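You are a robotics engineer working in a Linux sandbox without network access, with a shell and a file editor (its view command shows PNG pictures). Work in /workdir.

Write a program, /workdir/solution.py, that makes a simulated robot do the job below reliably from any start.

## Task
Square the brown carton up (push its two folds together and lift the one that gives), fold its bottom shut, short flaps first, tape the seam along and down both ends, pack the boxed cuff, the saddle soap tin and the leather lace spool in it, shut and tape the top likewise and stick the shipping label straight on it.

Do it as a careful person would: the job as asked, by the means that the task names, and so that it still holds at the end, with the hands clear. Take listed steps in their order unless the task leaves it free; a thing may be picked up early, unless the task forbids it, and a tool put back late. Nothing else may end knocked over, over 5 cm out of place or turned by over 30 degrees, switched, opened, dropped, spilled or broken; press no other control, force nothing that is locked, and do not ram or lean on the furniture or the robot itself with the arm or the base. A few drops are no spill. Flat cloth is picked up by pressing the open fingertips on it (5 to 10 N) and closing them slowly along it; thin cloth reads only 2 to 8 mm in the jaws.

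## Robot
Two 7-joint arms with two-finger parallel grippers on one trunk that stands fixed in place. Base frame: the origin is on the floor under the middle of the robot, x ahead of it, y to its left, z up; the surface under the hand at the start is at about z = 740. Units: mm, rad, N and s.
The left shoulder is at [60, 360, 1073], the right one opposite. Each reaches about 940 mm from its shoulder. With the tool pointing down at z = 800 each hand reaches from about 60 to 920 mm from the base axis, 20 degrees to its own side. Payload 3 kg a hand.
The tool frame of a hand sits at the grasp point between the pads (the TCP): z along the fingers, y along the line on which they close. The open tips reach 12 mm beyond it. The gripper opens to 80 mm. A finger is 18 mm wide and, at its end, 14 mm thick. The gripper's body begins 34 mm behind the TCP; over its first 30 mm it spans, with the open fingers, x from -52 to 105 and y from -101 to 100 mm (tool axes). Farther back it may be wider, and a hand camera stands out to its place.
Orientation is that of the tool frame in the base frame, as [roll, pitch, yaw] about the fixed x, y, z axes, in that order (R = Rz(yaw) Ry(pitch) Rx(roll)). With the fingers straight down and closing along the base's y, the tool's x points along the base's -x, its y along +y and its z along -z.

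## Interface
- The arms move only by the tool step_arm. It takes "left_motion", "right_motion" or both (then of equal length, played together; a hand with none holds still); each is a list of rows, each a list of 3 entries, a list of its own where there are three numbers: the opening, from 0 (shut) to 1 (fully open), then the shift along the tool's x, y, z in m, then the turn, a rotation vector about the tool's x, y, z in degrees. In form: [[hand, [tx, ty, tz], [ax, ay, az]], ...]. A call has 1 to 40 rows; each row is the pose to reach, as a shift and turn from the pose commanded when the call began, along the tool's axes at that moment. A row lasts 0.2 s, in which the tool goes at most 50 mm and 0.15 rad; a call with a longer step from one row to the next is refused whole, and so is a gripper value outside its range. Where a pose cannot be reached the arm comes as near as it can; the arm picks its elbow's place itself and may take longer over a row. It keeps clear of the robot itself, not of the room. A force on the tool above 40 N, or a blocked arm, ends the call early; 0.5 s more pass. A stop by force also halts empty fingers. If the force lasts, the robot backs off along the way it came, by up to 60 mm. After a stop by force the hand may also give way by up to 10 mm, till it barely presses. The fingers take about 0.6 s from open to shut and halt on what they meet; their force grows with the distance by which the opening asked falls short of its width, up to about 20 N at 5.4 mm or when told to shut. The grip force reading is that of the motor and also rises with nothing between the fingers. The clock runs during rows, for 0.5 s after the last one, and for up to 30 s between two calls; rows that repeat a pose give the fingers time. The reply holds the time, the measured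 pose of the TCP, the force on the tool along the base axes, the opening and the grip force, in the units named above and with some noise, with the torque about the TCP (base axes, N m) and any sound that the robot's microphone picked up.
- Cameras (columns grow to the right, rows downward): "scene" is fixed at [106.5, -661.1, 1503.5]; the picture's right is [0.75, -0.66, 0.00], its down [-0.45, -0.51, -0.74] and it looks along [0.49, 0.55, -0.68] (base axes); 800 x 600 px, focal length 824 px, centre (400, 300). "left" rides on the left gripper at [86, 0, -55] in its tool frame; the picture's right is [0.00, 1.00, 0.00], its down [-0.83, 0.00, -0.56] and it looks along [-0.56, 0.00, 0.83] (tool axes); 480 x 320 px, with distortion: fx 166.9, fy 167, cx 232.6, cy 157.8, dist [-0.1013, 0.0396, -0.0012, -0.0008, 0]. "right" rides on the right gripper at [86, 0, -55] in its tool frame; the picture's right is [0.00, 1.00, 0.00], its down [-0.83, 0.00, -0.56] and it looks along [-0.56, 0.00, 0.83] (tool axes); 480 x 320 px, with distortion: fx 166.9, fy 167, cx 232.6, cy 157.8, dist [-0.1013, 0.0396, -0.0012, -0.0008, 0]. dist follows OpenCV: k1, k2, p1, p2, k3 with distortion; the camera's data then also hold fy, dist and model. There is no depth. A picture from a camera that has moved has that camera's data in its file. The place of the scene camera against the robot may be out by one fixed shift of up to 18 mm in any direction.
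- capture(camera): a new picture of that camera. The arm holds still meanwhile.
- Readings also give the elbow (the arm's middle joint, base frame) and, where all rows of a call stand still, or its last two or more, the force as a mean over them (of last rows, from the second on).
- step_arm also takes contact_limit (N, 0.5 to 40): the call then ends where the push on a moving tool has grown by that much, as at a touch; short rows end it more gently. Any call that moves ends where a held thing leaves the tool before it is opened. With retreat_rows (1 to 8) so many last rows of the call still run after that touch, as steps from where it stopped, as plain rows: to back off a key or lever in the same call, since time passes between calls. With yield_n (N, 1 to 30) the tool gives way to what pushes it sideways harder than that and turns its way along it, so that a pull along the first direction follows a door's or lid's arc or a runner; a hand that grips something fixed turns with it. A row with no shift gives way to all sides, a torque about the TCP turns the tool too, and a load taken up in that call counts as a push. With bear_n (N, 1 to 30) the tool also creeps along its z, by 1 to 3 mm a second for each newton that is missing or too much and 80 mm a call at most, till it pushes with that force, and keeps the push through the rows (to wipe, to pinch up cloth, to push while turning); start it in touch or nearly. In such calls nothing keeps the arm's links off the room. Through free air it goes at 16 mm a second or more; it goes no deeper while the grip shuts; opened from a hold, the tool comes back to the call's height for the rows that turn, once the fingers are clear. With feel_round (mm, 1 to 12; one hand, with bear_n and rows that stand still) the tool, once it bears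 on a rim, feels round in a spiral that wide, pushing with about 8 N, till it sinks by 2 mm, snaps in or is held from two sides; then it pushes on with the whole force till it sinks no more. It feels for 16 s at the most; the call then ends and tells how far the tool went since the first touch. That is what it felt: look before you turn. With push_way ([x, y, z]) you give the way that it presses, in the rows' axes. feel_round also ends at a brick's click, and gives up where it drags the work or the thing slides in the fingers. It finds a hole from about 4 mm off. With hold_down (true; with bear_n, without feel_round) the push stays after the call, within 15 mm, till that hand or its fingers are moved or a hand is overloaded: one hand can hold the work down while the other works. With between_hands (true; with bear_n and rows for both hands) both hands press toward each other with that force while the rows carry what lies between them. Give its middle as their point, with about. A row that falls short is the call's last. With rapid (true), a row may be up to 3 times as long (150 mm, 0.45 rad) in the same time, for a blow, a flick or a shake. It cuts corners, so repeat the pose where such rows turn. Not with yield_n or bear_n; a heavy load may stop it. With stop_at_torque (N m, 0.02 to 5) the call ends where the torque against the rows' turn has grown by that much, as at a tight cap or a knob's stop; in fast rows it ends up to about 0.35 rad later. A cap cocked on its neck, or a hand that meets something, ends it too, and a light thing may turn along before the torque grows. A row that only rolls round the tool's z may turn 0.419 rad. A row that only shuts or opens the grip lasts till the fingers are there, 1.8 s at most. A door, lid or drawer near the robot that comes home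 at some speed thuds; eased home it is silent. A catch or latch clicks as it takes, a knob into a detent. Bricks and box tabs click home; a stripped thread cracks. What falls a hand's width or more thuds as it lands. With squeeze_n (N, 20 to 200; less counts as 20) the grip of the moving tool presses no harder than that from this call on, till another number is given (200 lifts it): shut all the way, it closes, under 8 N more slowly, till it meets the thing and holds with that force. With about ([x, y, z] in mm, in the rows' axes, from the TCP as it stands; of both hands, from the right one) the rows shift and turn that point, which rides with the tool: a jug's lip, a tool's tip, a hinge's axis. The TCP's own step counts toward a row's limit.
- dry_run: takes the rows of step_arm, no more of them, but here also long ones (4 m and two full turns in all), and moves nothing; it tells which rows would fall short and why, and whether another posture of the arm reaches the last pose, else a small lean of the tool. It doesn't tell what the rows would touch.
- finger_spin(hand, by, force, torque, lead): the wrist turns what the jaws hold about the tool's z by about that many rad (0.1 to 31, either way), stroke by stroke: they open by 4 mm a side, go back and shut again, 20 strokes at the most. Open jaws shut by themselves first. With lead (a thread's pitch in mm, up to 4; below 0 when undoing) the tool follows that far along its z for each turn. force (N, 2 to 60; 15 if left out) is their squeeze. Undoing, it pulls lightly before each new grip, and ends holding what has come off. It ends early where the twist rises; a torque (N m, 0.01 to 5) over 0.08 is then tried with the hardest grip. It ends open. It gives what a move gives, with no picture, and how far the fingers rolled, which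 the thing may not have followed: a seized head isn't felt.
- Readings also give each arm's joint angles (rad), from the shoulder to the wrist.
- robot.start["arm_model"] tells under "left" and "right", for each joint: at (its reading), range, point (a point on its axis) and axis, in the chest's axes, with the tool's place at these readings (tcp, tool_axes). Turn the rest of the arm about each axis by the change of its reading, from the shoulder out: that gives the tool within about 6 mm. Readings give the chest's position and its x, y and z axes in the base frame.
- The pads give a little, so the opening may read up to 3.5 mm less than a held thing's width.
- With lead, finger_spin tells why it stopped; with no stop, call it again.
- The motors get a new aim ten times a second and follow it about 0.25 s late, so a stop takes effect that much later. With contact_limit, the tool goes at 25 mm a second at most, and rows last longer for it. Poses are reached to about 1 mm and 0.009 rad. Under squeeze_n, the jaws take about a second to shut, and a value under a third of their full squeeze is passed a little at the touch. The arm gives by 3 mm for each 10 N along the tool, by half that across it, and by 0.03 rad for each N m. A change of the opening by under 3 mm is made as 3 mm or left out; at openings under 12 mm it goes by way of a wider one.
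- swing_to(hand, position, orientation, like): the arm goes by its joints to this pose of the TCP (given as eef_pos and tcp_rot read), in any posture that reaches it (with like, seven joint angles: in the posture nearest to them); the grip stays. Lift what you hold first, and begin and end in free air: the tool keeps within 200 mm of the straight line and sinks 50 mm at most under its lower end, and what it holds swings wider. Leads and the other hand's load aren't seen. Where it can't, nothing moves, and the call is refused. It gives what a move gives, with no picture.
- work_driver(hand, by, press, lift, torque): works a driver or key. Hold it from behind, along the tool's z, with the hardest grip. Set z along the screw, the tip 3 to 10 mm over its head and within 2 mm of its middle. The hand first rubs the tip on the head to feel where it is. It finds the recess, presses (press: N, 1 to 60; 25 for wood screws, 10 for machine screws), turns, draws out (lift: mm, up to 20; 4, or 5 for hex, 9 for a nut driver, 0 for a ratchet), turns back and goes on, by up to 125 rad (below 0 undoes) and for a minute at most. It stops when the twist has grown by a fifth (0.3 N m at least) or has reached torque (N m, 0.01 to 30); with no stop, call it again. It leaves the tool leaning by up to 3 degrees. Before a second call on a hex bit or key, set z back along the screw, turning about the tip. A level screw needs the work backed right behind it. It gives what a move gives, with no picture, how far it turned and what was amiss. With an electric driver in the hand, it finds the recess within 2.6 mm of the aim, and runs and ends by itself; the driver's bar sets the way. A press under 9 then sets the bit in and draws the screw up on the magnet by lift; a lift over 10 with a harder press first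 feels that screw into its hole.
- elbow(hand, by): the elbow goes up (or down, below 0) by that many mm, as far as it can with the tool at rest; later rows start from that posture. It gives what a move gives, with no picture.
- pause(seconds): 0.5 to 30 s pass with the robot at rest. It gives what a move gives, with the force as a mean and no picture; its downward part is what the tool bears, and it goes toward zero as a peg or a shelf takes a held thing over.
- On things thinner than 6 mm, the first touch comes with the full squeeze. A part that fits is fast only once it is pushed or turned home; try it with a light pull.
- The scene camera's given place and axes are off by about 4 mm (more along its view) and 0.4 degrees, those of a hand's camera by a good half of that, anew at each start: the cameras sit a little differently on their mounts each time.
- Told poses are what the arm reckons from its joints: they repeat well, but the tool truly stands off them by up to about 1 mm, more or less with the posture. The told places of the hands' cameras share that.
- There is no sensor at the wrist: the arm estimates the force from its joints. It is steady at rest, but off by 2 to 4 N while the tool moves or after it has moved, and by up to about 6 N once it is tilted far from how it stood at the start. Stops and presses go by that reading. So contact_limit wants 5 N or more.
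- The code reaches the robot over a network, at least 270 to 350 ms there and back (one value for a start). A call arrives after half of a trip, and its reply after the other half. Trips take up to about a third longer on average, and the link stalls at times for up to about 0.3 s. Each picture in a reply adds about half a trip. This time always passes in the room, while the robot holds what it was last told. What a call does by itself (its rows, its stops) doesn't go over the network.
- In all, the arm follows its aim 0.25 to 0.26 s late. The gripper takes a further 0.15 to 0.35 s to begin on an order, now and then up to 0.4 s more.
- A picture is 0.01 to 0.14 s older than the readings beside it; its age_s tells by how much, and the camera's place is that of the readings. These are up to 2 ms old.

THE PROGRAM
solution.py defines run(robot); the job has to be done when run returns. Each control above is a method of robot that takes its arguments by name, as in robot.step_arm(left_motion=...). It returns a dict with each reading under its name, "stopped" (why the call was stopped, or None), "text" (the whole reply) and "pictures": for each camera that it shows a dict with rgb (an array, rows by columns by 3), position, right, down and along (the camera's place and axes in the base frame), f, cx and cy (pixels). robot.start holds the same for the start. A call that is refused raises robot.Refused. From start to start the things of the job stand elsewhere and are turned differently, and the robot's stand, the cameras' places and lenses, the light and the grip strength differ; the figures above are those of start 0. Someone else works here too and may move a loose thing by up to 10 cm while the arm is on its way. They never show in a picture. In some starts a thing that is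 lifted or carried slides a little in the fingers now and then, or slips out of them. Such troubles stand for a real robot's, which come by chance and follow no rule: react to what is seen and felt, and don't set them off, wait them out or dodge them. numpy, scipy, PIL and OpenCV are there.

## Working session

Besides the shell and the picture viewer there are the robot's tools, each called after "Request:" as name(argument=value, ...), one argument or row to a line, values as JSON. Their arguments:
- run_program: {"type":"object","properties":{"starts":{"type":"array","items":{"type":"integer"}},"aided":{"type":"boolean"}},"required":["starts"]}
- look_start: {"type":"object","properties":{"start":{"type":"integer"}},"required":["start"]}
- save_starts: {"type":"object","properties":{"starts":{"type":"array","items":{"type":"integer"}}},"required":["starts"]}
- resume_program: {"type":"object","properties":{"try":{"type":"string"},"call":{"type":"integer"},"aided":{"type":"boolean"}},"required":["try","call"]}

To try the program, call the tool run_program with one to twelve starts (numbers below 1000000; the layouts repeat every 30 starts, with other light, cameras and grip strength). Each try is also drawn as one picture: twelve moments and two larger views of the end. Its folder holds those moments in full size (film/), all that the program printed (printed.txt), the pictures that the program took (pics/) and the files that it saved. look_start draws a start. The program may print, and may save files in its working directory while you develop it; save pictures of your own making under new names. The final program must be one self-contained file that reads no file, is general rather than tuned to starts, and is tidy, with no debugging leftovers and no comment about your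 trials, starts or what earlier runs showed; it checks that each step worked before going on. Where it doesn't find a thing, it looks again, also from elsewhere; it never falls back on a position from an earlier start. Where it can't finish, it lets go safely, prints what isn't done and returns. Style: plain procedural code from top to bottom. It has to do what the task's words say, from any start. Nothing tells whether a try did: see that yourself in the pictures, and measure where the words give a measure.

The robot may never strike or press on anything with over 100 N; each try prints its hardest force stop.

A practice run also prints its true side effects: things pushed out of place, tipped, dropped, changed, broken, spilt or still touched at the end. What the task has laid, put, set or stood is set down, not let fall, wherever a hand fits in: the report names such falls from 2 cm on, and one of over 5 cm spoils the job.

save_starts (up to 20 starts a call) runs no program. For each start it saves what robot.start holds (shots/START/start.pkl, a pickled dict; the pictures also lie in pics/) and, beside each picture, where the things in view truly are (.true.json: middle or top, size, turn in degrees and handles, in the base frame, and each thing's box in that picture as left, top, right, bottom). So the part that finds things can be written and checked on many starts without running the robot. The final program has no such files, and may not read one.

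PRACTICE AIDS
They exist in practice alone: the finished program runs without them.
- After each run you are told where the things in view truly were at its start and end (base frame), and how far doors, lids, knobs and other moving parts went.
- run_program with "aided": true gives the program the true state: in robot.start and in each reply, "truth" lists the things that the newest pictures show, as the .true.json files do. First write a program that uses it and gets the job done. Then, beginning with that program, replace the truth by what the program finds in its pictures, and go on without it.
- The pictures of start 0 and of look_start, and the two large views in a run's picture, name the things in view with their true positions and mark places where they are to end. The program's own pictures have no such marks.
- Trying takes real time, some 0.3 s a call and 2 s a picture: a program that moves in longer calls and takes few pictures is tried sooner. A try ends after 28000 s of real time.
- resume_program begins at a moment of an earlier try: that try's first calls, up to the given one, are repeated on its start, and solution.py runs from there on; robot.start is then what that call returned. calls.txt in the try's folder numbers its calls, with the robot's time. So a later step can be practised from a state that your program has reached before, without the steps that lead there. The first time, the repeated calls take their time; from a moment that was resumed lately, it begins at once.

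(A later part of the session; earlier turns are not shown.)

```bash
cd /workdir && cat src/2_sight.py
```

```text
# ---------------------------------------------------------------- shapes

CUFF, TIN, SPOOL = "boxed cuff", "saddle soap tin", "leather lace spool"
GOODS = {CUFF: (85, 55, 36), TIN: (54, 54, 27), SPOOL: (50, 50, 36)}
SPREAD = 38                 # how far the long top flaps stay leaning out while the carton is packed
LABEL_LONG, LABEL_WIDE, LABEL_TOP, TAB = 114.0, 76.0, TABLE + 75, 38.0

# A shape is a colour, the height of its main outline and convex solids: along it, to its left, and height.
Shape = collections.namedtuple("Shape", "colour height solids")
Sighting = collections.namedtuple("Sighting", "centre along match pose")


def block(xs, ys, zs):
    return np.array(list(itertools.product(xs, ys, zs)), float)


def slab(length, width, low, high):
    return block((-length / 2, length / 2), (-width / 2, width / 2), (low, high))


def disc(radius, centre):
    return np.array([centre + radius * heading(angle) for angle in range(0, 360, 15)])


def open_carton(mid, short, long):
    """The carton with its short and long upper flaps folded in by these angles."""
    solids = []
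    for out, half, width, hinge, angle in ((X, HALF_LONG, HALF_WIDE, 47, short), (Y, HALF_WIDE, HALF_LONG, 51, long)):
        for side in (out, -out):
            edge = np.array([half * side + way * (width - CARD) * np.cross(Z, side) for way in (-1, 1)])
            top = edge + (mid + hinge) * Z
            solids += [np.vstack([edge + TABLE * Z, top]),
                       np.vstack([top, top + FLAP * (Z * cos(angle) - side * sin(angle))])]
    if mid == MID_ON_BOTTOM:
        solids.append(slab(2 * HALF_LONG, 2 * HALF_WIDE, TABLE, TABLE))
    return Shape("card", mid + 51 + FLAP * min(cos(short), cos(long)), solids)


FLAT = Shape("card", FLAT_TOP, [slab(FLAT_LONG, FLAT_WIDE, FLAT_TOP - 3, FLAT_TOP)])
LYING = Shape("card", TABLE + 157, [slab(217, FLAT_WIDE, TABLE, TABLE + 157)])
STANDING, BOTTOM_UP = open_carton(MID_ON_FLAPS, 0, 0), open_carton(MID_ON_FLAPS, 90, 90)
UPRIGHT, SHUT = open_carton(MID_ON_BOTTOM, 0, 0), open_carton(MID_ON_BOTTOM, 90, 90)
SPREAD_OPEN = open_carton(MID_ON_BOTTOM, 0, -SPREAD)
ON_ITS_END = Shape("card", TABLE + 217, [block((-126, 53), (-78, 78), (TABLE, TABLE + 217))])
GUN = Shape("red", TABLE + 50, [disc(38, vec(75, 28, TABLE + 55)), block((-114, 15), (-11, 11), (TABLE + 15, TABLE + 43))])
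LABEL = Shape("white", LABEL_TOP, [slab(LABEL_LONG, LABEL_WIDE, LABEL_TOP, LABEL_TOP)])


# ---------------------------------------------------------------- seeing

CAMERA = vec(86, 0, -55)
LOOK_PITCH = 19             # with the hand pitched by this much, what lies under the camera is clear of the fingers
SURE = 0.5                  # the least match that counts as found
camera_error = {hand: np.zeros(3) for hand in HANDS}


def ramp(value, no, yes):
    return np.clip(2 * (value - no) / (yes - no) - 1, -1, 1)


def likeness(colour, warm, green, light):
    """From -1 to 1: how well pixels match a colour. Warmth, greenness and lightness count from the table's blue."""
    tests = {"table": [(warm, 0.22, 0.08)],
             "card": [(warm, 0.2, 0.8), (green, -0.25, -0.1)],
             "magenta": [(green, -0.05, -0.35), (warm, 1.3, 1.0)],
             "red": [(green, -0.04, -0.24), (warm, 0.3, 0.8)],
             "pale": [(warm, 0.08, 0.28), (warm, 0.92, 0.72), (light, -0.4, 0.2), (green, -0.2, -0.1)],
             "white": [(warm, 0.08, 0.22), (warm, 0.85, 0.6), (light, -0.3, 0.6)]}
    return np.min([ramp(*test) for test in tests[colour]], axis=0)


def with_colours(picture):
    red, green, blue = np.log(cv2.GaussianBlur(np.float32(picture["rgb"]), (0, 0), 0.5) + 6).transpose(2, 0, 1)
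    colours = np.dstack([red - blue, green - (red + blue) / 2, (red + green + blue) / 3])
    lit = colours[colours[..., 2] > 3.5]
    bluest = lit[lit[:, 0] < np.percentile(lit[:, 0], 6) + 0.06]
    return {**picture, "colours": colours - np.median(bluest, axis=0)}


def snap(hand):
    picture = with_colours(take_in(robot.capture(camera=hand))["pictures"][hand])
    return {**picture, "position": picture["position"] + facing(hand) @ camera_error[hand], "gap": gap(hand)}


def top_view(picture, origin, reach, scale):
    """The colours as they lie on the level plane round the origin (columns along x, rows along y), and where they are seen."""
    steps = np.arange(-round(reach * scale), round(reach * scale) + 1) / scale
    rays = origin + steps[None, :, None] * X + steps[:, None, None] * Y - picture["position"]
    depth = np.maximum(rays @ picture["along"], 1)
    x, y = rays @ picture["right"] / depth, rays @ picture["down"] / depth
    k1, k2, p1, p2, k3 = picture["dist"]
    r2 = np.minimum(x * x + y * y, 4)
    stretch = 1 + r2 * (k1 + r2 * (k2 + r2 * k3))
    column = picture["cx"] + picture["f"] * (x * stretch + 2 * p1 * x * y + p2 * (r2 + 2 * x * x))
    row = picture["cy"] + picture["fy"] * (y * stretch + 2 * p2 * x * y + p1 * (r2 + 2 * y * y))
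    past_the_hand = (y < 0.22) | (y < 0.7) & (np.abs(x) < picture["gap"] / 200 - 0.05)
    seen = past_the_hand & (r2 < 4) & (row > 1) & (column > 1) & (column < picture["rgb"].shape[1] - 2)
    view = cv2.remap(picture["colours"], np.float32(column), np.float32(row), cv2.INTER_LINEAR)
    return view.transpose(2, 0, 1), np.float32(seen)


def silhouette(picture, shape, pose, origin, reach, scale):
    """The shape at a pose, as top_view would show it. Card gives, so the pose may also stretch and shear it."""
    x, y, yaw, longer, wider, shear = pose
    axes = np.array([(1 + longer) * heading(yaw), (1 + wider) * heading(yaw + 90 + shear), Z])
    eye, half = picture["position"], round(reach * scale)
    mask = np.zeros((2 * half + 1, 2 * half + 1), np.uint8)
    for solid in shape.solids:
        rays = solid @ axes + vec(x, y, 0) - eye
        pixels = (eye + rays * (origin[2] - eye[2]) / rays[:, 2:] - origin)[:, :2] * scale + half
        cv2.fillConvexPoly(mask, cv2.convexHull(np.int32(np.round(16 * pixels))), 1, cv2.LINE_8, 4)
    return mask


def colour_map(picture, colour, origin, reach, scale):
    """The likeness to a colour in a top view, with fine print closed over."""
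    view, seen = top_view(picture, origin, reach, scale)
    return cv2.morphologyEx(np.float32(likeness(colour, *view)), cv2.MORPH_CLOSE, brush(round(3 * scale))) * seen, seen


def blur(image, seen, sigma):
    return cv2.GaussianBlur(image * seen, (0, 0), sigma) / (cv2.GaussianBlur(seen, (0, 0), sigma) + 1e-3)


def brush(radius):
    return cv2.getStructuringElement(cv2.MORPH_ELLIPSE, (2 * radius + 1, 2 * radius + 1))


def with_border(mask, width):
    """Weights that sum to one inside the mask and to minus one in a band round it."""
    band = cv2.dilate(mask, brush(width)) - mask
    return np.float32(mask / mask.sum() - band / band.sum())


def extent(shape):
    """The radius of a shape, and the reach of a top view that takes in the shape and its surroundings."""
    radius = max(np.hypot(*solid[:, :2].T).max() for solid in shape.solids)
    return radius, 1.35 * radius + 25


def match(picture, shape, pose):
    """From -1 to 1: how well the shape at this pose stands out in the picture."""
    radius, size = extent(shape)
    origin, scale = level(pose, shape.height), min(3.0, 200 / radius)
    weights = with_border(silhouette(picture, shape, pose, origin, size, scale), round(12 * scale))
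    return (weights * colour_map(picture, shape.colour, origin, size, scale)[0]).sum() / 2


def locate(picture, shape, guess, reach, yaws=(0,), allowed=None):
    """Fit a shape to the picture within reach of the guess, starting from the best of these yaws."""
    radius, size = extent(shape)
    pose, scale = guess, min(0.5, 70 / radius)
    for stray in (reach, 15):
        origin = level(pose, shape.height)
        colour, best = colour_map(picture, shape.colour, origin, size + stray, scale)[0], -np.inf
        for yaw in yaws:
            mask = silhouette(picture, shape, (*origin[:2], yaw, 0, 0, 0), origin, size, scale)
            scores = cv2.matchTemplate(colour, with_border(mask, round(12 * scale)), cv2.TM_CCORR)
            steps = (np.arange(len(scores)) - len(scores) // 2) / scale
            xs, ys = np.meshgrid(origin[0] + steps, origin[1] + steps)
            if allowed:
                scores[~allowed(xs, ys)] = -2
            if scores.max() > best:
                best, pose = scores.max(), vec(xs.flat[scores.argmax()], ys.flat[scores.argmax()], yaw, 0, 0, 0)

    origin, scale = level(pose, shape.height), min(3.0, 200 / radius)
    colour, seen = colour_map(picture, shape.colour, origin, size, scale)
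    edges = (blur(colour, seen, scale) - blur(colour, seen, 6 * scale)) * seen
    freedoms = 2 if len(yaws) == 1 else 3 if shape.colour != "card" else 5 if len(shape.solids) == 1 else 6
    steps = np.diag([4, 4, 200 / radius, -0.03, -0.03, 2])[:freedoms]

    def misfit(change):
        tried = pose + change @ steps
        return edges[silhouette(picture, shape, tried, origin, size, scale) > 0].sum() * (15 * tried[3:5] @ tried[3:5] - 1)

    for _ in range(2):
        simplex = np.vstack([np.eye(len(steps)), np.zeros(len(steps))]) - 0.25
        pose = pose + minimize(misfit, simplex[-1], method="Nelder-Mead",
                               options={"initial_simplex": simplex, "xatol": 0.02, "fatol": np.inf}).x @ steps
    return Sighting(level(pose, TABLE), heading(pose[2]), match(picture, shape, pose), pose)


def look(hand, target, distance, yaw=0):
    """A picture of the target from this far above, taken with the hand pitched as suits the arm."""
    def pose(pitch):
        R = rot(Z, yaw) @ rot(Y, pitch) @ DOWN
        return target + distance * (Z - sin(LOOK_PITCH - pitch) * heading(yaw)) - R @ CAMERA, R

    def strain(one):
        return max(posture(hand, [(level(one[0], max(one[0][2], FREE)), one[1]), one])[0], 0.1)

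    p, R = min(map(pose, LOOK_PITCH + vec(0, -9, 9, -19, -29)), key=strain)
    other = HANDS[hand == "left"]
    if apart(place(other), p) < 330:
        park(other)
    hover(hand, [(p, R)], 1)
    go(hand, p, rest=1)
    return snap(hand)


def views(hand, target, distance):
    """Pictures of the target: first from straight above, then, as long as more are wanted, from elsewhere."""
    for x, y, farther in ((0, 0, 0), (0, 0, 70), (0, 130, 40), (0, -130, 40), (90, 0, 40), (-60, 0, 40)):
        yield look(hand, target + vec(x, y, 0), distance + farther)


def find(what, hand, shape, guess, distance, reach, yaws=(0,), allowed=None):
    for picture in views(hand, level(guess, shape.height), distance):
        sighting = locate(picture, shape, guess, reach, yaws, allowed)
        if sighting.match > SURE:
            return sighting
    raise Unfinished(f"the {what} was not found")


def about(along, degrees, step=4):
    return yaw_of(along) + np.arange(-degrees, degrees + 1, step)


def calibrate(hand, shape, centre, along, distance):
    """Learn how the camera sits on its mount: its error turns with the hand, while the thing lies still."""
    for _ in range(3):
        terms, places = [], []
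        for yaw in (-80, 0, 80):
            picture = look(hand, level(centre, shape.height), distance, yaw)
            centre = locate(picture, shape, centre, 110, about(along, 20)).centre
            terms.append(np.hstack([np.eye(2), rot(Z, yaw)[:2, :2]]))
            places.append(centre[:2])
        solution, misfit = np.linalg.lstsq(np.vstack(terms), np.hstack(places), rcond=None)[:2]
        log("calibrate", hand, solution.round(1), misfit.round(1))
        if misfit[0] < 12:
            camera_error[hand] -= (rot(Y, LOOK_PITCH) @ DOWN).T @ vec(*solution[2:], 0)
            return


# ---------------------------------------------------------------- finding things

TABLE_WIDTH, BENCH_DEPTH = 1240, 400


def bare_table(picture, origin, reach):
    """The x and y of all points, 2 mm apart, of the largest stretch of bare table in the picture."""
    blue = np.uint8(colour_map(picture, "table", origin, reach, 0.5)[0] > 0)
    _, patches, sizes, _ = cv2.connectedComponentsWithStats(cv2.morphologyEx(blue, cv2.MORPH_OPEN, brush(3)))
    rows, columns = np.nonzero(patches == 1 + sizes[1:, cv2.CC_STAT_AREA].argmax())
    return origin[0] - reach + 2 * columns, origin[1] - reach + 2 * rows


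def find_table_edges():
    """The x of the table's front edge and the y of its left edge."""
    origin = vec(430, 330, TABLE)
    for picture in views("left", origin, 480):
        xs, ys = bare_table(picture, origin, 480)
        if len(xs) > 20000:
            return np.percentile(xs, 2), np.percentile(ys, 99.8)
    raise Unfinished("the table was not found")


def find_leaflet(room):
    """A point on the foot of the leaflet that stands behind the bench, and the way it leans."""
    origin = vec(room["front"] + BENCH_DEPTH, room["middle"], TABLE)
    for picture in views("left", origin, 400):
        xs, ys = bare_table(picture, origin, 260)
        rows = np.unique(ys[np.abs(ys - origin[1]) < 140])
        if len(rows) > 80:
            ends = np.array([xs[ys == y].max() for y in rows])
            slope, x = theilslopes(ends, rows - origin[1], method="joint")[:2]
            if np.median(np.abs(ends - x - slope * (rows - origin[1]))) < 4:
                return vec(x, origin[1], TABLE), unit(vec(1, -slope, 0))
    raise Unfinished("the leaflet was not found")


def on_bench(room, taken=()):
    """A test for places on the front part of the table that are not near any of the taken (place, radius)."""
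    def test(xs, ys):
        free = (xs > room["front"]) & (xs < room["front"] + BENCH_DEPTH) & (np.abs(ys - room["middle"]) < TABLE_WIDTH / 2)
        for point, radius in taken:
            free &= apart((xs, ys), point) > radius
        return free
    return test


def shape_of(name, floor=TABLE):
    """The shape of one of the goods and the yaws worth trying."""
    top = floor + GOODS[name][2]
    if name == CUFF:
        return Shape("magenta", top, [slab(*GOODS[name][:2], floor, top)]), range(0, 180, 10)
    return Shape("pale", top, [disc(23 if name == TIN else 25, top * Z)]), (0,)


def gold_rim(guess):
    """How yellow the rim of the round lid at this place is, from close by. That tells the tin from the spool."""
    picture = look("left", level(guess, TABLE + 30), 210)
    centre = locate(picture, shape_of(SPOOL)[0], guess, 20).centre
    green = top_view(picture, level(centre, TABLE + 30), 30, 1)[0][1]
    radius = np.hypot(*np.mgrid[-30:31, -30:31])
    log("rim", centre.round(), np.percentile(green[(radius > 21) & (radius < 29)], 90).round(2))
    return np.percentile(green[(radius > 21) & (radius < 29)], 90)


def find_goods(room):
    """Look over the left half of the bench for the goods that are not packed yet."""
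    guess = vec(room["front"] + 200, room["middle"] + 290, TABLE)
    taken, round_ones = [(room["box"][0], 100)] if room["box"] else [], []
    for name in room["goods"]:
        shape, yaws = shape_of(name)
        room["goods"][name] = find(name, "left", shape, guess, 440, 380, yaws, on_bench(room, taken))[:2]
        if name != CUFF:
            round_ones.append(room["goods"][name][0])
            taken.append((round_ones[-1], 40))
    if len(round_ones) == 2:
        round_ones.sort(key=gold_rim)
        room["goods"].update({SPOOL: (round_ones[0], X), TIN: (round_ones[1], X)})


def still_there(name, room):
    """Check from close by that one of the goods is where it should be; if not, look for the goods anew."""
    shape, yaws = shape_of(name)
    sighting = locate(snap("left"), shape, room["goods"][name][0], 20, yaws)
    if sighting.match > SURE and apart(sighting.centre, room["goods"][name][0]) < 22:
        room["goods"][name] = sighting[:2]
        return True
    find_goods(room)
    return False


def find_flat(room):
    """The middle of the flat carton and the way to its fold that gives, which lies away from the upper slots."""
    guess = room["flat"][0]
    for picture in views("left" if guess[1] > -20 else "right", level(guess, FLAT_TOP), 440):
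        centre, along, quality, _ = locate(picture, FLAT, guess, 200, range(0, 180, 3), on_bench(room))
        light = top_view(picture, level(centre, FLAT_TOP), 140, 1)[0][2]

        def slot_darkness(way):
            points = np.int32(140.5 + block(range(-37, -22), (-115, -100, -85, -70, 70, 85, 100, 115), [0])
                              @ [way, np.cross(Z, way), Z])
            values = light[points[:, 1], points[:, 0]].reshape(15, 8)
            return np.median(values) - values.min(axis=0).mean()

        if quality > 0.65 and abs(slot_darkness(along) - slot_darkness(-along)) > 0.06:
            return centre, max(along, -along, key=slot_darkness)
    raise Unfinished("the flat carton was not found")


def find_gun(room):
    """The grasp point on the gun's handle and the way its nose points, from where the hand is if that shows it."""
    guess = room["gun"][0]
    sighting = locate(snap("right"), GUN, guess, 30, about(room["gun"][1], 20))
    if sighting.match < 0.65:
        sighting = find("tape gun", "right", GUN, guess, 360, 250, range(0, 360, 6), on_bench(room))
    return sighting[:2]


def find_label(room, guess, distance, reach):
    """The middle of the label on the feeder and the way from its free end into the feeder."""
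    sighting = find("label", "right", LABEL, guess, distance, reach, range(-66, 67, 6), on_bench(room))
    return level(sighting.centre, LABEL_TOP), sighting.along


def find_box(room, *shapes):
    """Note where the carton stands now. Returns which of the shapes it has, and the picture from above."""
    centre, along = room["box"]
    height = max(shape.height for shape in shapes)
    for picture in views("left", level(centre, height), 310):
        sightings = [locate(picture, shape, centre, 110, about(along, 28)) for shape in shapes]
        matches = vec(*[sighting.match for sighting in sightings])
        if len(shapes) > 1:
            # From the side, a shape of the wrong height no longer fits.
            side_view = look("left", level(centre + 130 * Y, height), 290)
            log("top", matches.round(2))
            matches = (matches + [match(side_view, shape, seen.pose) for shape, seen in zip(shapes, sightings)]) / 2
        log("box", matches.argmax(), matches.round(2))
        if matches.max() > 0.6:
            room["box"] = sightings[matches.argmax()][:2]
            if apart(room["box"][0], centre) < 60:
                return shapes[matches.argmax()], picture
            centre, along = room["box"]
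    raise Unfinished("the carton was not found in the shape it should have")


def survey(room):
    """Find the table, the leaflet and all things of the job."""
    front, left = find_table_edges()
    room.update(front=front, left=left, middle=left - TABLE_WIDTH / 2)
    room["leaflet"] = find_leaflet(room)
    find_goods(room)
    room["flat"] = (vec(front + 200, room["middle"], TABLE), -Y)
    room["flat"] = find_flat(room)
    right_half = vec(front + 180, room["middle"] - 340, TABLE)
    room["gun"] = find("tape gun", "right", GUN, right_half, 420, 300, range(0, 360, 6), on_bench(room))[:2]
    room["gun home"] = room["gun"]
    room["label"] = find_label(room, right_half + 90 * X, 380, 300)
    calibrate("right", LABEL, *room["label"], 190)
```

```bash
cd /workdir && sed -n 1,420p src/3_job.py
```

```text
# ---------------------------------------------------------------- the goods

DEPTHS = {CUFF: (10, 3), TIN: (10, 3), SPOOL: (17, 3)}  # grasp heights under the top; the spool is best held by its core
HAND_OUTLINE = np.array(
    [(x, y, z) for x in (-9, 9) for y in (-54, -40, 40, 54) for z in (12, -10)]
    + [(x, y, z) for x in (-31, 31) for y in (-104, 104) for z in (-34, -110)]
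    + [(-52, 0, -43), (108, 0, -48), (108, 0, -80)]
    + [(60 * cos(a), 60 * sin(a), -200) for a in range(0, 360, 45)], float)


def outside_block(points, centre, along, half, top):
    """How far points lie outside an upright block."""
    offset = points - centre
    over = np.column_stack([np.abs(offset @ along) - half[0], np.abs(offset @ np.cross(Z, along)) - half[1],
                            points[:, 2] - top])
    return np.linalg.norm(np.maximum(over, 0), axis=1) + np.minimum(over.max(axis=1), 0)


def room_for_hand(p, R, name, room):
    """The least distance from the open hand to the things round the named one."""
    points = p + HAND_OUTLINE @ R.T
    foot, back = room["leaflet"]
    gaps = [((foot - points) @ back + 0.72 * (points[:, 2] - TABLE)).min() * 0.81 + 10,
            room["left"] + 90 - points[:, 1].max()]
    for other, (centre, along) in room["goods"].items():
        if other != name:
            length, width, height = GOODS[other]
            gaps.append(outside_block(points, centre, along, (length / 2, width / 2), TABLE + height).min())
    if room["box"]:
        gaps.append(outside_block(points, *room["box"], (HALF_LONG + 5, HALF_WIDE + 50), TABLE + 180).min())
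    else:
        gaps.append(outside_block(points, *room["flat"], (FLAT_LONG / 2, FLAT_WIDE / 2), FLAT_TOP).min() + 8)
    return min(gaps)


def goods_tool(yaw, lean, roll=0):
    """Fingers down and closing across the yaw, leaning about their closing line and rolled about the other."""
    return rot(Z, yaw) @ rot(X, roll) @ rot(Y, lean) @ DOWN


def backed_off(p, R, distance):
    return p - distance * R[:, 2], R


def choose_grasp(name, room, leans):
    """The best grasp that keeps clear of the neighbours and suits the arm: place, orientation and lean."""
    centre, along = room["goods"][name]
    (length, width, height), depths = GOODS[name], DEPTHS[name]
    yaws = [yaw_of(along), yaw_of(-along)] if length > width else range(-90, 91, 15)
    options = []
    for yaw, lean, roll, depth in itertools.product(yaws, leans, (0, -15, 15), depths):
        p, R = level(centre, TABLE + height - depth), goods_tool(yaw, lean, roll)
        score = min(room_for_hand(p, R, name, room), 14) - abs(yaw) / 45 - (abs(lean - leans[0]) + abs(roll)) / 8 + depth / 3
        if (p + HAND_OUTLINE @ R.T)[:, 2].min() > TABLE + 1:
            options.append((score, p, R, lean))
    for _, p, R, lean in sorted(options, key=lambda option: -option[0]):
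        if posture("left", [backed_off(p, R, 110), (p + 42 * Z, R), (p, R)])[0] < 0.3:
            return p, R, lean
    raise Unfinished(f"the {name} is out of reach")


def holds(name):
    return -11 < gap("left") - GOODS[name][1] < 4


def pick_up(name, room, leans):
    """Take one of the goods in the left hand and lift it a little. Returns the grasp."""
    for _ in range(6):
        p, R, lean = choose_grasp(name, room, leans)
        if np.linalg.norm(p - place("left")) > 160 or np.trace(facing("left").T @ R) < 2.5:
            hover("left", [backed_off(p, R, 110), (p, R)], 1, TABLE + 230)
        go("left", (*backed_off(p, R, 110), 1), rest=1)
        if not still_there(name, room):
            continue
        p, R, lean = choose_grasp(name, room, leans)
        if np.trace(facing("left").T @ R) < 2.8:
            continue
        if go("left", backed_off(p, R, 55)) and go("left", p, step=12, contact_limit=10):
            grip("left", 0)
            go("left", p + 42 * Z, step=15, rest=1)
            if holds(name):
                return p, R, lean
            if gap("left") > 10:
                touch("left", p)
            grip("left", 1)
        go("left", backed_off(p, R, 110))
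    raise Unfinished(f"the {name} could not be picked up")


def put_down(p, R):
    """Lower what the left hand holds till it stands, let go and back off."""
    go("left", (p + 12 * Z, R))
    touch("left", p - 3 * Z)
    grip("left", 1)
    go("left", backed_off(p, R, 110), rest=1)


def set_aside(name, spot, room):
    """Carry one of the goods, low over the table, to a spot."""
    for _ in range(4):
        p, R, lean = pick_up(name, room, (20, 34, 0, -20))
        p, R = level(spot, p[2]), goods_tool(0, lean)
        go("left", (p + 42 * Z, R), step=25, turn=0.1)
        if not holds(name):
            find_goods(room)
            continue
        put_down(p, R)
        room["goods"][name] = (level(spot, TABLE), X)
        if still_there(name, room):
            return
    raise Unfinished(f"the {name} could not be set aside")


def clear_the_bench(room):
    """Stand the goods in a row along the table's left edge, out of the way of the hands."""
    near_to_far = sorted(GOODS, key=lambda name: room["goods"][name][0][0])
    for name in sorted(GOODS, key=lambda name: -room["goods"][name][0][1]):
        set_aside(name, vec(room["front"] + 85 + 120 * near_to_far.index(name), room["left"] - 62, 0), room)


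# ---------------------------------------------------------------- squaring the carton

def pressing_poses(centre, yaw):
    """Both hands with their shut tips on the flat carton, on a line through its middle."""
    poses = []
    for hand in HANDS:
        out = rot(Z, yaw) @ SIDE[hand]
        poses.append((level(centre + 98 * out, FLAT_TOP + 14), tool(-Z * cos(12) - out * sin(12), out), 0))
    return poses


def before_leaflet(room, y, distance):
    """The place at this y that lies that far in front of the leaflet's foot, or as near to it as suits the arms."""
    foot, back = room["leaflet"]
    return vec(np.clip(foot[0] - (y - foot[1]) * back[1] / back[0] - distance, 430, 490), y, TABLE)


def slide_flat(room):
    """Slide and turn the flat carton under both hands till it lies clear of everything, its folds left and right."""
    gun, nose = room["gun"]
    goal = before_leaflet(room, max(room["middle"] + 80, (gun + 195 * nose)[1] + 310, room["label"][0][1] + 390), 200)
    for _ in range(8):
        centre, along = room["flat"] = find_flat(room)
        turn = wrap(-90 - yaw_of(along))
        if apart(centre, goal) < 15 and abs(turn) < 3:
            return
        stroke = np.clip(turn, -60, 60)
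        end = goal - np.interp(abs(turn), (15, 55), (0, 50)) * X
        start = pressing_poses(centre, -stroke / 2)
        for hand, pose, last in zip(HANDS, start, pressing_poses(end, stroke / 2)):
            hover(hand, [pose, last], 0, TABLE + 230)
        together([[(p + 12 * Z, R) for p, R, _ in start]])
        sunk = []
        for hand, (p, _, _) in zip(HANDS, start):
            touch(hand, p - 10 * Z)
            sunk.append((place(hand)[2] - 2.5 - p[2]) * Z)
        way = []
        for share in np.linspace(0, 1, 9):
            middle = centre + (end - centre) * vec(min(1, 2.5 * share), share, 0)
            way.append([(p + low, R) for (p, R, _), low in zip(pressing_poses(middle, stroke * (share - 0.5)), sunk)])
        log("sunk", sunk[0][2].round(1), sunk[1][2].round(1), gap("left"), gap("right"))
        if min(low[2] for low in sunk) > -9:
            together(way, step=12)
            room["flat"] = (end, rot(Z, stroke) @ along)
        move({hand: [place(hand) + 100 * Z] for hand in HANDS})
    raise Unfinished("the flat carton could not be laid straight")


def open_flat(room):
    """Stop the left fold with one hand, push the right fold toward it and carry it up and over."""
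    centre, along = room["flat"]
    centre = level(centre, TABLE)
    stop, upright = centre - 205 * along + 13.5 * Z, tool(-Z, -along)
    hook = (centre + 173 * along + 30 * Z, tool(-0.16 * along - Z, np.cross(along, Z)))
    hover("left", [(stop, upright)], 0.6, TABLE + 230)
    hover("right", [hook], 0.5, TABLE + 230)
    move({"left": [stop + 60 * Z, stop + 12 * Z], "right": [hook[0] + 60 * Z, hook[0]]})
    if not (go("left", stop, stop + 16 * along, step=5) and touch("right", hook[0] - 20 * Z, 5)):
        return
    go("right", place("right") + Z)
    if not touch("right", place("right") - 30 * along, 10):
        return
    stop, hinge = stop + 16 * along, place("right") - 150 * along

    def arc(angle):
        squeeze = np.interp(angle, (20, 24, 76, 82), (4, 2, 2, 6))
        return hinge + (150 - squeeze) * (along * cos(angle) + Z * sin(angle))

    def giving_way(angle):
        lean = np.interp(angle, (36, 66), (0, 22))
        return stop - 10 * sin(lean) * along + 7 * sin(lean) * Z, tool(along * sin(lean) - Z * cos(lean), -along)

    if not together([(giving_way(a), arc(a)) for a in [*range(0, 21, 2), *range(22, 83, 3)]], step=9, rest=2):
        return
    trace("open")
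    go("left", place("left") - 20 * along + 40 * Z, place("left") - 60 * along + 70 * X + 150 * Z,
       (place("left") - 100 * along + 80 * X + 260 * Z, upright))
    go("right", *map(arc, [*range(86, 135, 4), 136]))
    wait(12)
    go("right", *[arc(a) + (2 if a > 92 else 11) * Z for a in range(130, 79, -5)])
    go("right", place("right") + 40 * Z + 40 * along)


def square_up(room):
    """Open the flat carton into a tube that lies on the table."""
    slide_flat(room)
    calibrate("left", FLAT, *room["flat"], 440)
    for _ in range(4):
        slide_flat(room)
        open_flat(room)
        for hand in HANDS:
            rise(hand)
        centre, along = room["flat"]
        room["box"] = (centre - 50 * along, along)
        if find_box(room, LYING, FLAT)[0] is LYING:
            return
        room["flat"], room["box"] = room["box"], None
    raise Unfinished("the carton would not open")


# ---------------------------------------------------------------- turning the carton

def squeeze_poses(point, across, back, half, tilt=14):
    """Both hands, nearly level, with their tips on opposite walls and their cameras toward `back`."""
    poses = []
    for hand in HANDS:
        inward = -across * np.sign(across @ SIDE[hand])
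        poses.append((point - inward * (half + 12 * cos(tilt) + 9 * sin(tilt)),
                      tool(inward * cos(tilt) - back * sin(tilt), back)))
    return poses


def quarter_turn(start, end, axis, half, corners, offset, first_roll):
    """Squeeze the carton between the hands, lift it and turn it by a right angle about a level axis.

    start and end are the middle of its walls; corners and offset (where it is held) count from there.
    If the hold is lost on the way, the hands stop and leave it.
    """
    back = rot(axis, first_roll) @ Z
    askew = wrap(90 - yaw_of(axis), 180)

    def held(angle, lift, clear=-3.5):
        Q = rot(Z, askew * angle / 90) @ rot(axis, angle)
        middle = start + (end - start) * angle / 90
        middle[2] = TABLE + lift - min(Q[2] @ corner for corner in corners)
        return squeeze_poses(middle + Q @ offset, Q @ axis, Q @ back, half + clear)

    def squeeze():
        return np.linalg.norm(place("left") - place("right")) - np.linalg.norm(aim["left"][0] - aim["right"][0])

    for hand, over, first, last in zip(HANDS, held(0, 110, 60), held(0, 0), held(90, 0)):
        hover(hand, [over, first, last], 0.8)
    together([held(0, 110, 60), held(0, 10, 30), held(0, 0, 10)])
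    together([held(0, 0)], step=4, rest=2)
    firm = max(squeeze() - 3.3, 3)
    for angle in range(0, 91, 15):
        if not together([held(max(0, angle - 7), 14), held(angle, 14)], step=12, turn=0.09, rest=1) or squeeze() < firm:
            trace(f"lost at {angle}")
            together([held(angle, 14, 35)], step=10)
            break
    else:
        together([held(90, -2)], step=4, rest=2)
        together([held(90, 0, 35)], step=10)
    move({hand: [place(hand) + 130 * Z + 25 * SIDE[hand]] for hand in HANDS})


def block_corners(*spans):
    return [sum(parts) for parts in itertools.product(*spans)]


def stand_bottom_up(room):
    """Stand the lying tube on its far flaps."""
    for _ in range(5):
        if find_box(room, LYING, STANDING)[0] is STANDING:
            return
        centre, along = room["box"]
        ahead = np.cross(Z, along)
        corners = block_corners((-126 * ahead, 126 * ahead), (-79 * Z, 79 * Z))
        quarter_turn(centre, room["spot"], -along, HALF_LONG + CARD / 2, corners, 25 * Z, -38)
        room["box"] = (room["spot"], along)
    raise Unfinished("the carton could not be stood on end")


def turn_upright(room):
    """Turn the carton from its open flaps over its far end onto its taped bottom."""
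    for before, after in ((BOTTOM_UP, ON_ITS_END), (ON_ITS_END, UPRIGHT)):
        for _ in range(5):
            if find_box(room, before, after)[0] is after:
                break
            centre, along = room["box"]
            axis, half = np.cross(Z, along), HALF_WIDE + CARD / 2
            if before is BOTTOM_UP:
                corners = block_corners((-109 * along, 109 * along), (-126 * Z, 53 * Z))
                quarter_turn(centre, room["spot"] + 30 * X, axis, half, corners, 0 * Z, -50)
            else:
                corners = block_corners((-126 * along, 53 * along), (-109 * Z, 109 * Z))
                quarter_turn(centre, room["spot"], axis, half, corners, 35 * Z - 15 * along, -76)
        else:
            raise Unfinished("the carton could not be turned upright")


def swivel(room, mid, short, spread, goal_along):
    """Pinch the far or the left long flap, which leans out by `spread`, and turn the carton on its spot."""
    for _ in range(4):
        centre, along = room["box"]
        out, goal_out = (np.cross(Z, v) * np.sign(np.cross(Z, v) @ (X + Y)) for v in (along, goal_along))
        turn = wrap(yaw_of(goal_out) - yaw_of(out))
        if abs(turn) < 6 and apart(centre, room["spot"]) < 20:
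            room["box"] = (centre, along * np.sign(along @ goal_along))
            return
        up = Z * cos(spread) + out * sin(spread)
        reach, R = HALF_WIDE * out + WALL / 2 * Z + 50 * up, tool(-up, np.cross(Z, out))
        lift = 12 * (mid == MID_ON_FLAPS)
        way = [(level(centre + (room["spot"] - centre) * share, mid) + rot(Z, turn * share) @ reach,
                rot(Z, turn * share) @ R) for share in np.linspace(0, 1, 7)]
        hover("left", [backed_off(*way[0], 55), *way[::3]], 0.6)
        go("left", backed_off(*way[0], 55))
        if go("left", way[0][0], step=12, contact_limit=8):
            grip("left", 0)
            if 1 < gap("left") < 7:
                go("left", *[(p + lift * Z, R) for p, R in way], way[-1], step=20, turn=0.1)
                room["box"] = (room["spot"], rot(Z, turn) @ along)
            grip("left", 0.6)
        go("left", backed_off(place("left"), facing("left"), 70))
        find_box(room, open_carton(mid, short, -spread))
    raise Unfinished("the carton could not be turned on the spot")


# ---------------------------------------------------------------- folding the flaps

def finger_on(point, R, normal, side):
    """Where the open hand stands when the tip of its finger on that side touches a plane at the point."""
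    sign = np.sign(R[:, 1] @ side)
    corners = np.array([(x, sign * y, 12) for x in (-9, 9) for y in (40, 54)]) @ R.T
    middle = corners.mean(axis=0)
    return point - middle + normal * ((middle - corners) @ normal).max()


def folding_poses(hinges, across, half, angle, radius, tilt, splay=0, clear=2):
    """Both hands, each with its inner finger on one of two facing flaps that are folded by this angle."""
    poses = []
    for hand in HANDS:
        out = across * np.sign(across @ SIDE[hand])
        toward = np.cross(Z, out) * -np.sign(np.cross(Z, out)[0])
        lean = out * cos(splay) - toward * sin(splay)
        R = tool(-lean * sin(tilt) - Z * cos(tilt), toward * cos(splay) + out * sin(splay))
        normal = out * cos(angle) + Z * sin(angle)
        point = hinges + half * out + radius * (Z * cos(angle) - out * sin(angle)) + clear * normal
        poses.append((finger_on(point, R, normal, -out), R, 1))
    return poses


def reach_behind_flaps(poses):
    for hand, pose in zip(HANDS, poses):
        hover(hand, [pose], 1)
    together([[(p + 50 * Z,) for p, _, _ in poses], poses])


def fold_short_flaps(centre, along, mid):
    """Fold both short flaps in together, and so far past flat that they stay about flat."""
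    def at(angle, clear=2):
        radius = np.interp(angle, (0, 20, 45, 70, 90, 135), (66, 58, 48, 40, 36, 38))
        return folding_poses(level(centre, mid + 47), along, HALF_LONG, angle, radius,
                             np.interp(angle, (90, 130), (18, 8)), 15, clear)

    reach_behind_flaps(at(0, 20))
    together([at(angle) for angle in [*range(0, 157, 10), 157]], step=15)
    wait(25)
    together([at(angle) for angle in (140, 120, 100, 80)], step=15)
    move({hand: [place(hand) + 130 * Z] for hand in HANDS})


def fold_long_flaps(centre, along, mid, spread):
    """Crease both long flaps down together. Let go, they stand about half open."""
    def at(angle, clear=2):
        radius = np.interp(angle, (0, 20, 45, 70), (66, 58, 46, 34))
        clear += np.interp(angle, (-45, -25), (4, 0))
        return folding_poses(level(centre, mid + 51), np.cross(Z, along), HALF_WIDE, angle, radius, 25, 0, clear)

    first = at(-spread, 2)
    reach_behind_flaps([(p + 22 * SIDE[hand], R, 1) for hand, (p, R, _) in zip(HANDS, first)])
    together([first] + [at(angle) for angle in range(-30, 91, 10) if angle > -spread], step=15)
    wait(8)
    together([at(angle) for angle in (70, 50, 30)], step=15)
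    move({hand: [place(hand) + 80 * Z + 30 * SIDE[hand]] for hand in HANDS})


def spread_long_flaps(centre, along):
    """Bend both long flaps outward together, so that a hand fits in between them."""
    def at(angle):
        poses = []
        for hand in HANDS:
            out = np.cross(Z, along) * np.sign(np.cross(Z, along) @ SIDE[hand])
            R = tool(-Z * cos(22) - out * sin(22), out)
            tip = level(centre, MID_ON_BOTTOM + 51) + HALF_WIDE * out + 58 * (Z * cos(angle) + out * sin(angle))
            poses.append((tip - R @ vec(11, 0, 13), R, 0.8))
        return poses

    for hand, (p, R, _) in zip(HANDS, at(-16)):
        hover(hand, [(p + 90 * SIDE[hand], R), (p, R)], 0.8)
    together([[(p + 60 * Z,) for p, _, _ in at(-16)], at(-16)])
    together([at(angle) for angle in range(0, 71, 10)], step=12)
    wait(8)
    together([at(angle) for angle in (55, 40, 25)], step=15)
    move({hand: [place(hand) + 70 * Z, place(hand) + 110 * Z + 70 * SIDE[hand]] for hand in HANDS})


# ---------------------------------------------------------------- taping

RIGHT_BASE = vec(60, -360, 0)
STRETCHES = {"far end", "far edge", "first half", "second half", "near edge", "near end"}


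def gun_grasp(gun):
    """The grasp on the lying gun's handle, close behind the roll."""
    grip_point, nose = gun
    return level(grip_point, TABLE + 29), tool(-Z, -nose)


def on_the_roll(gun, height=0):
```

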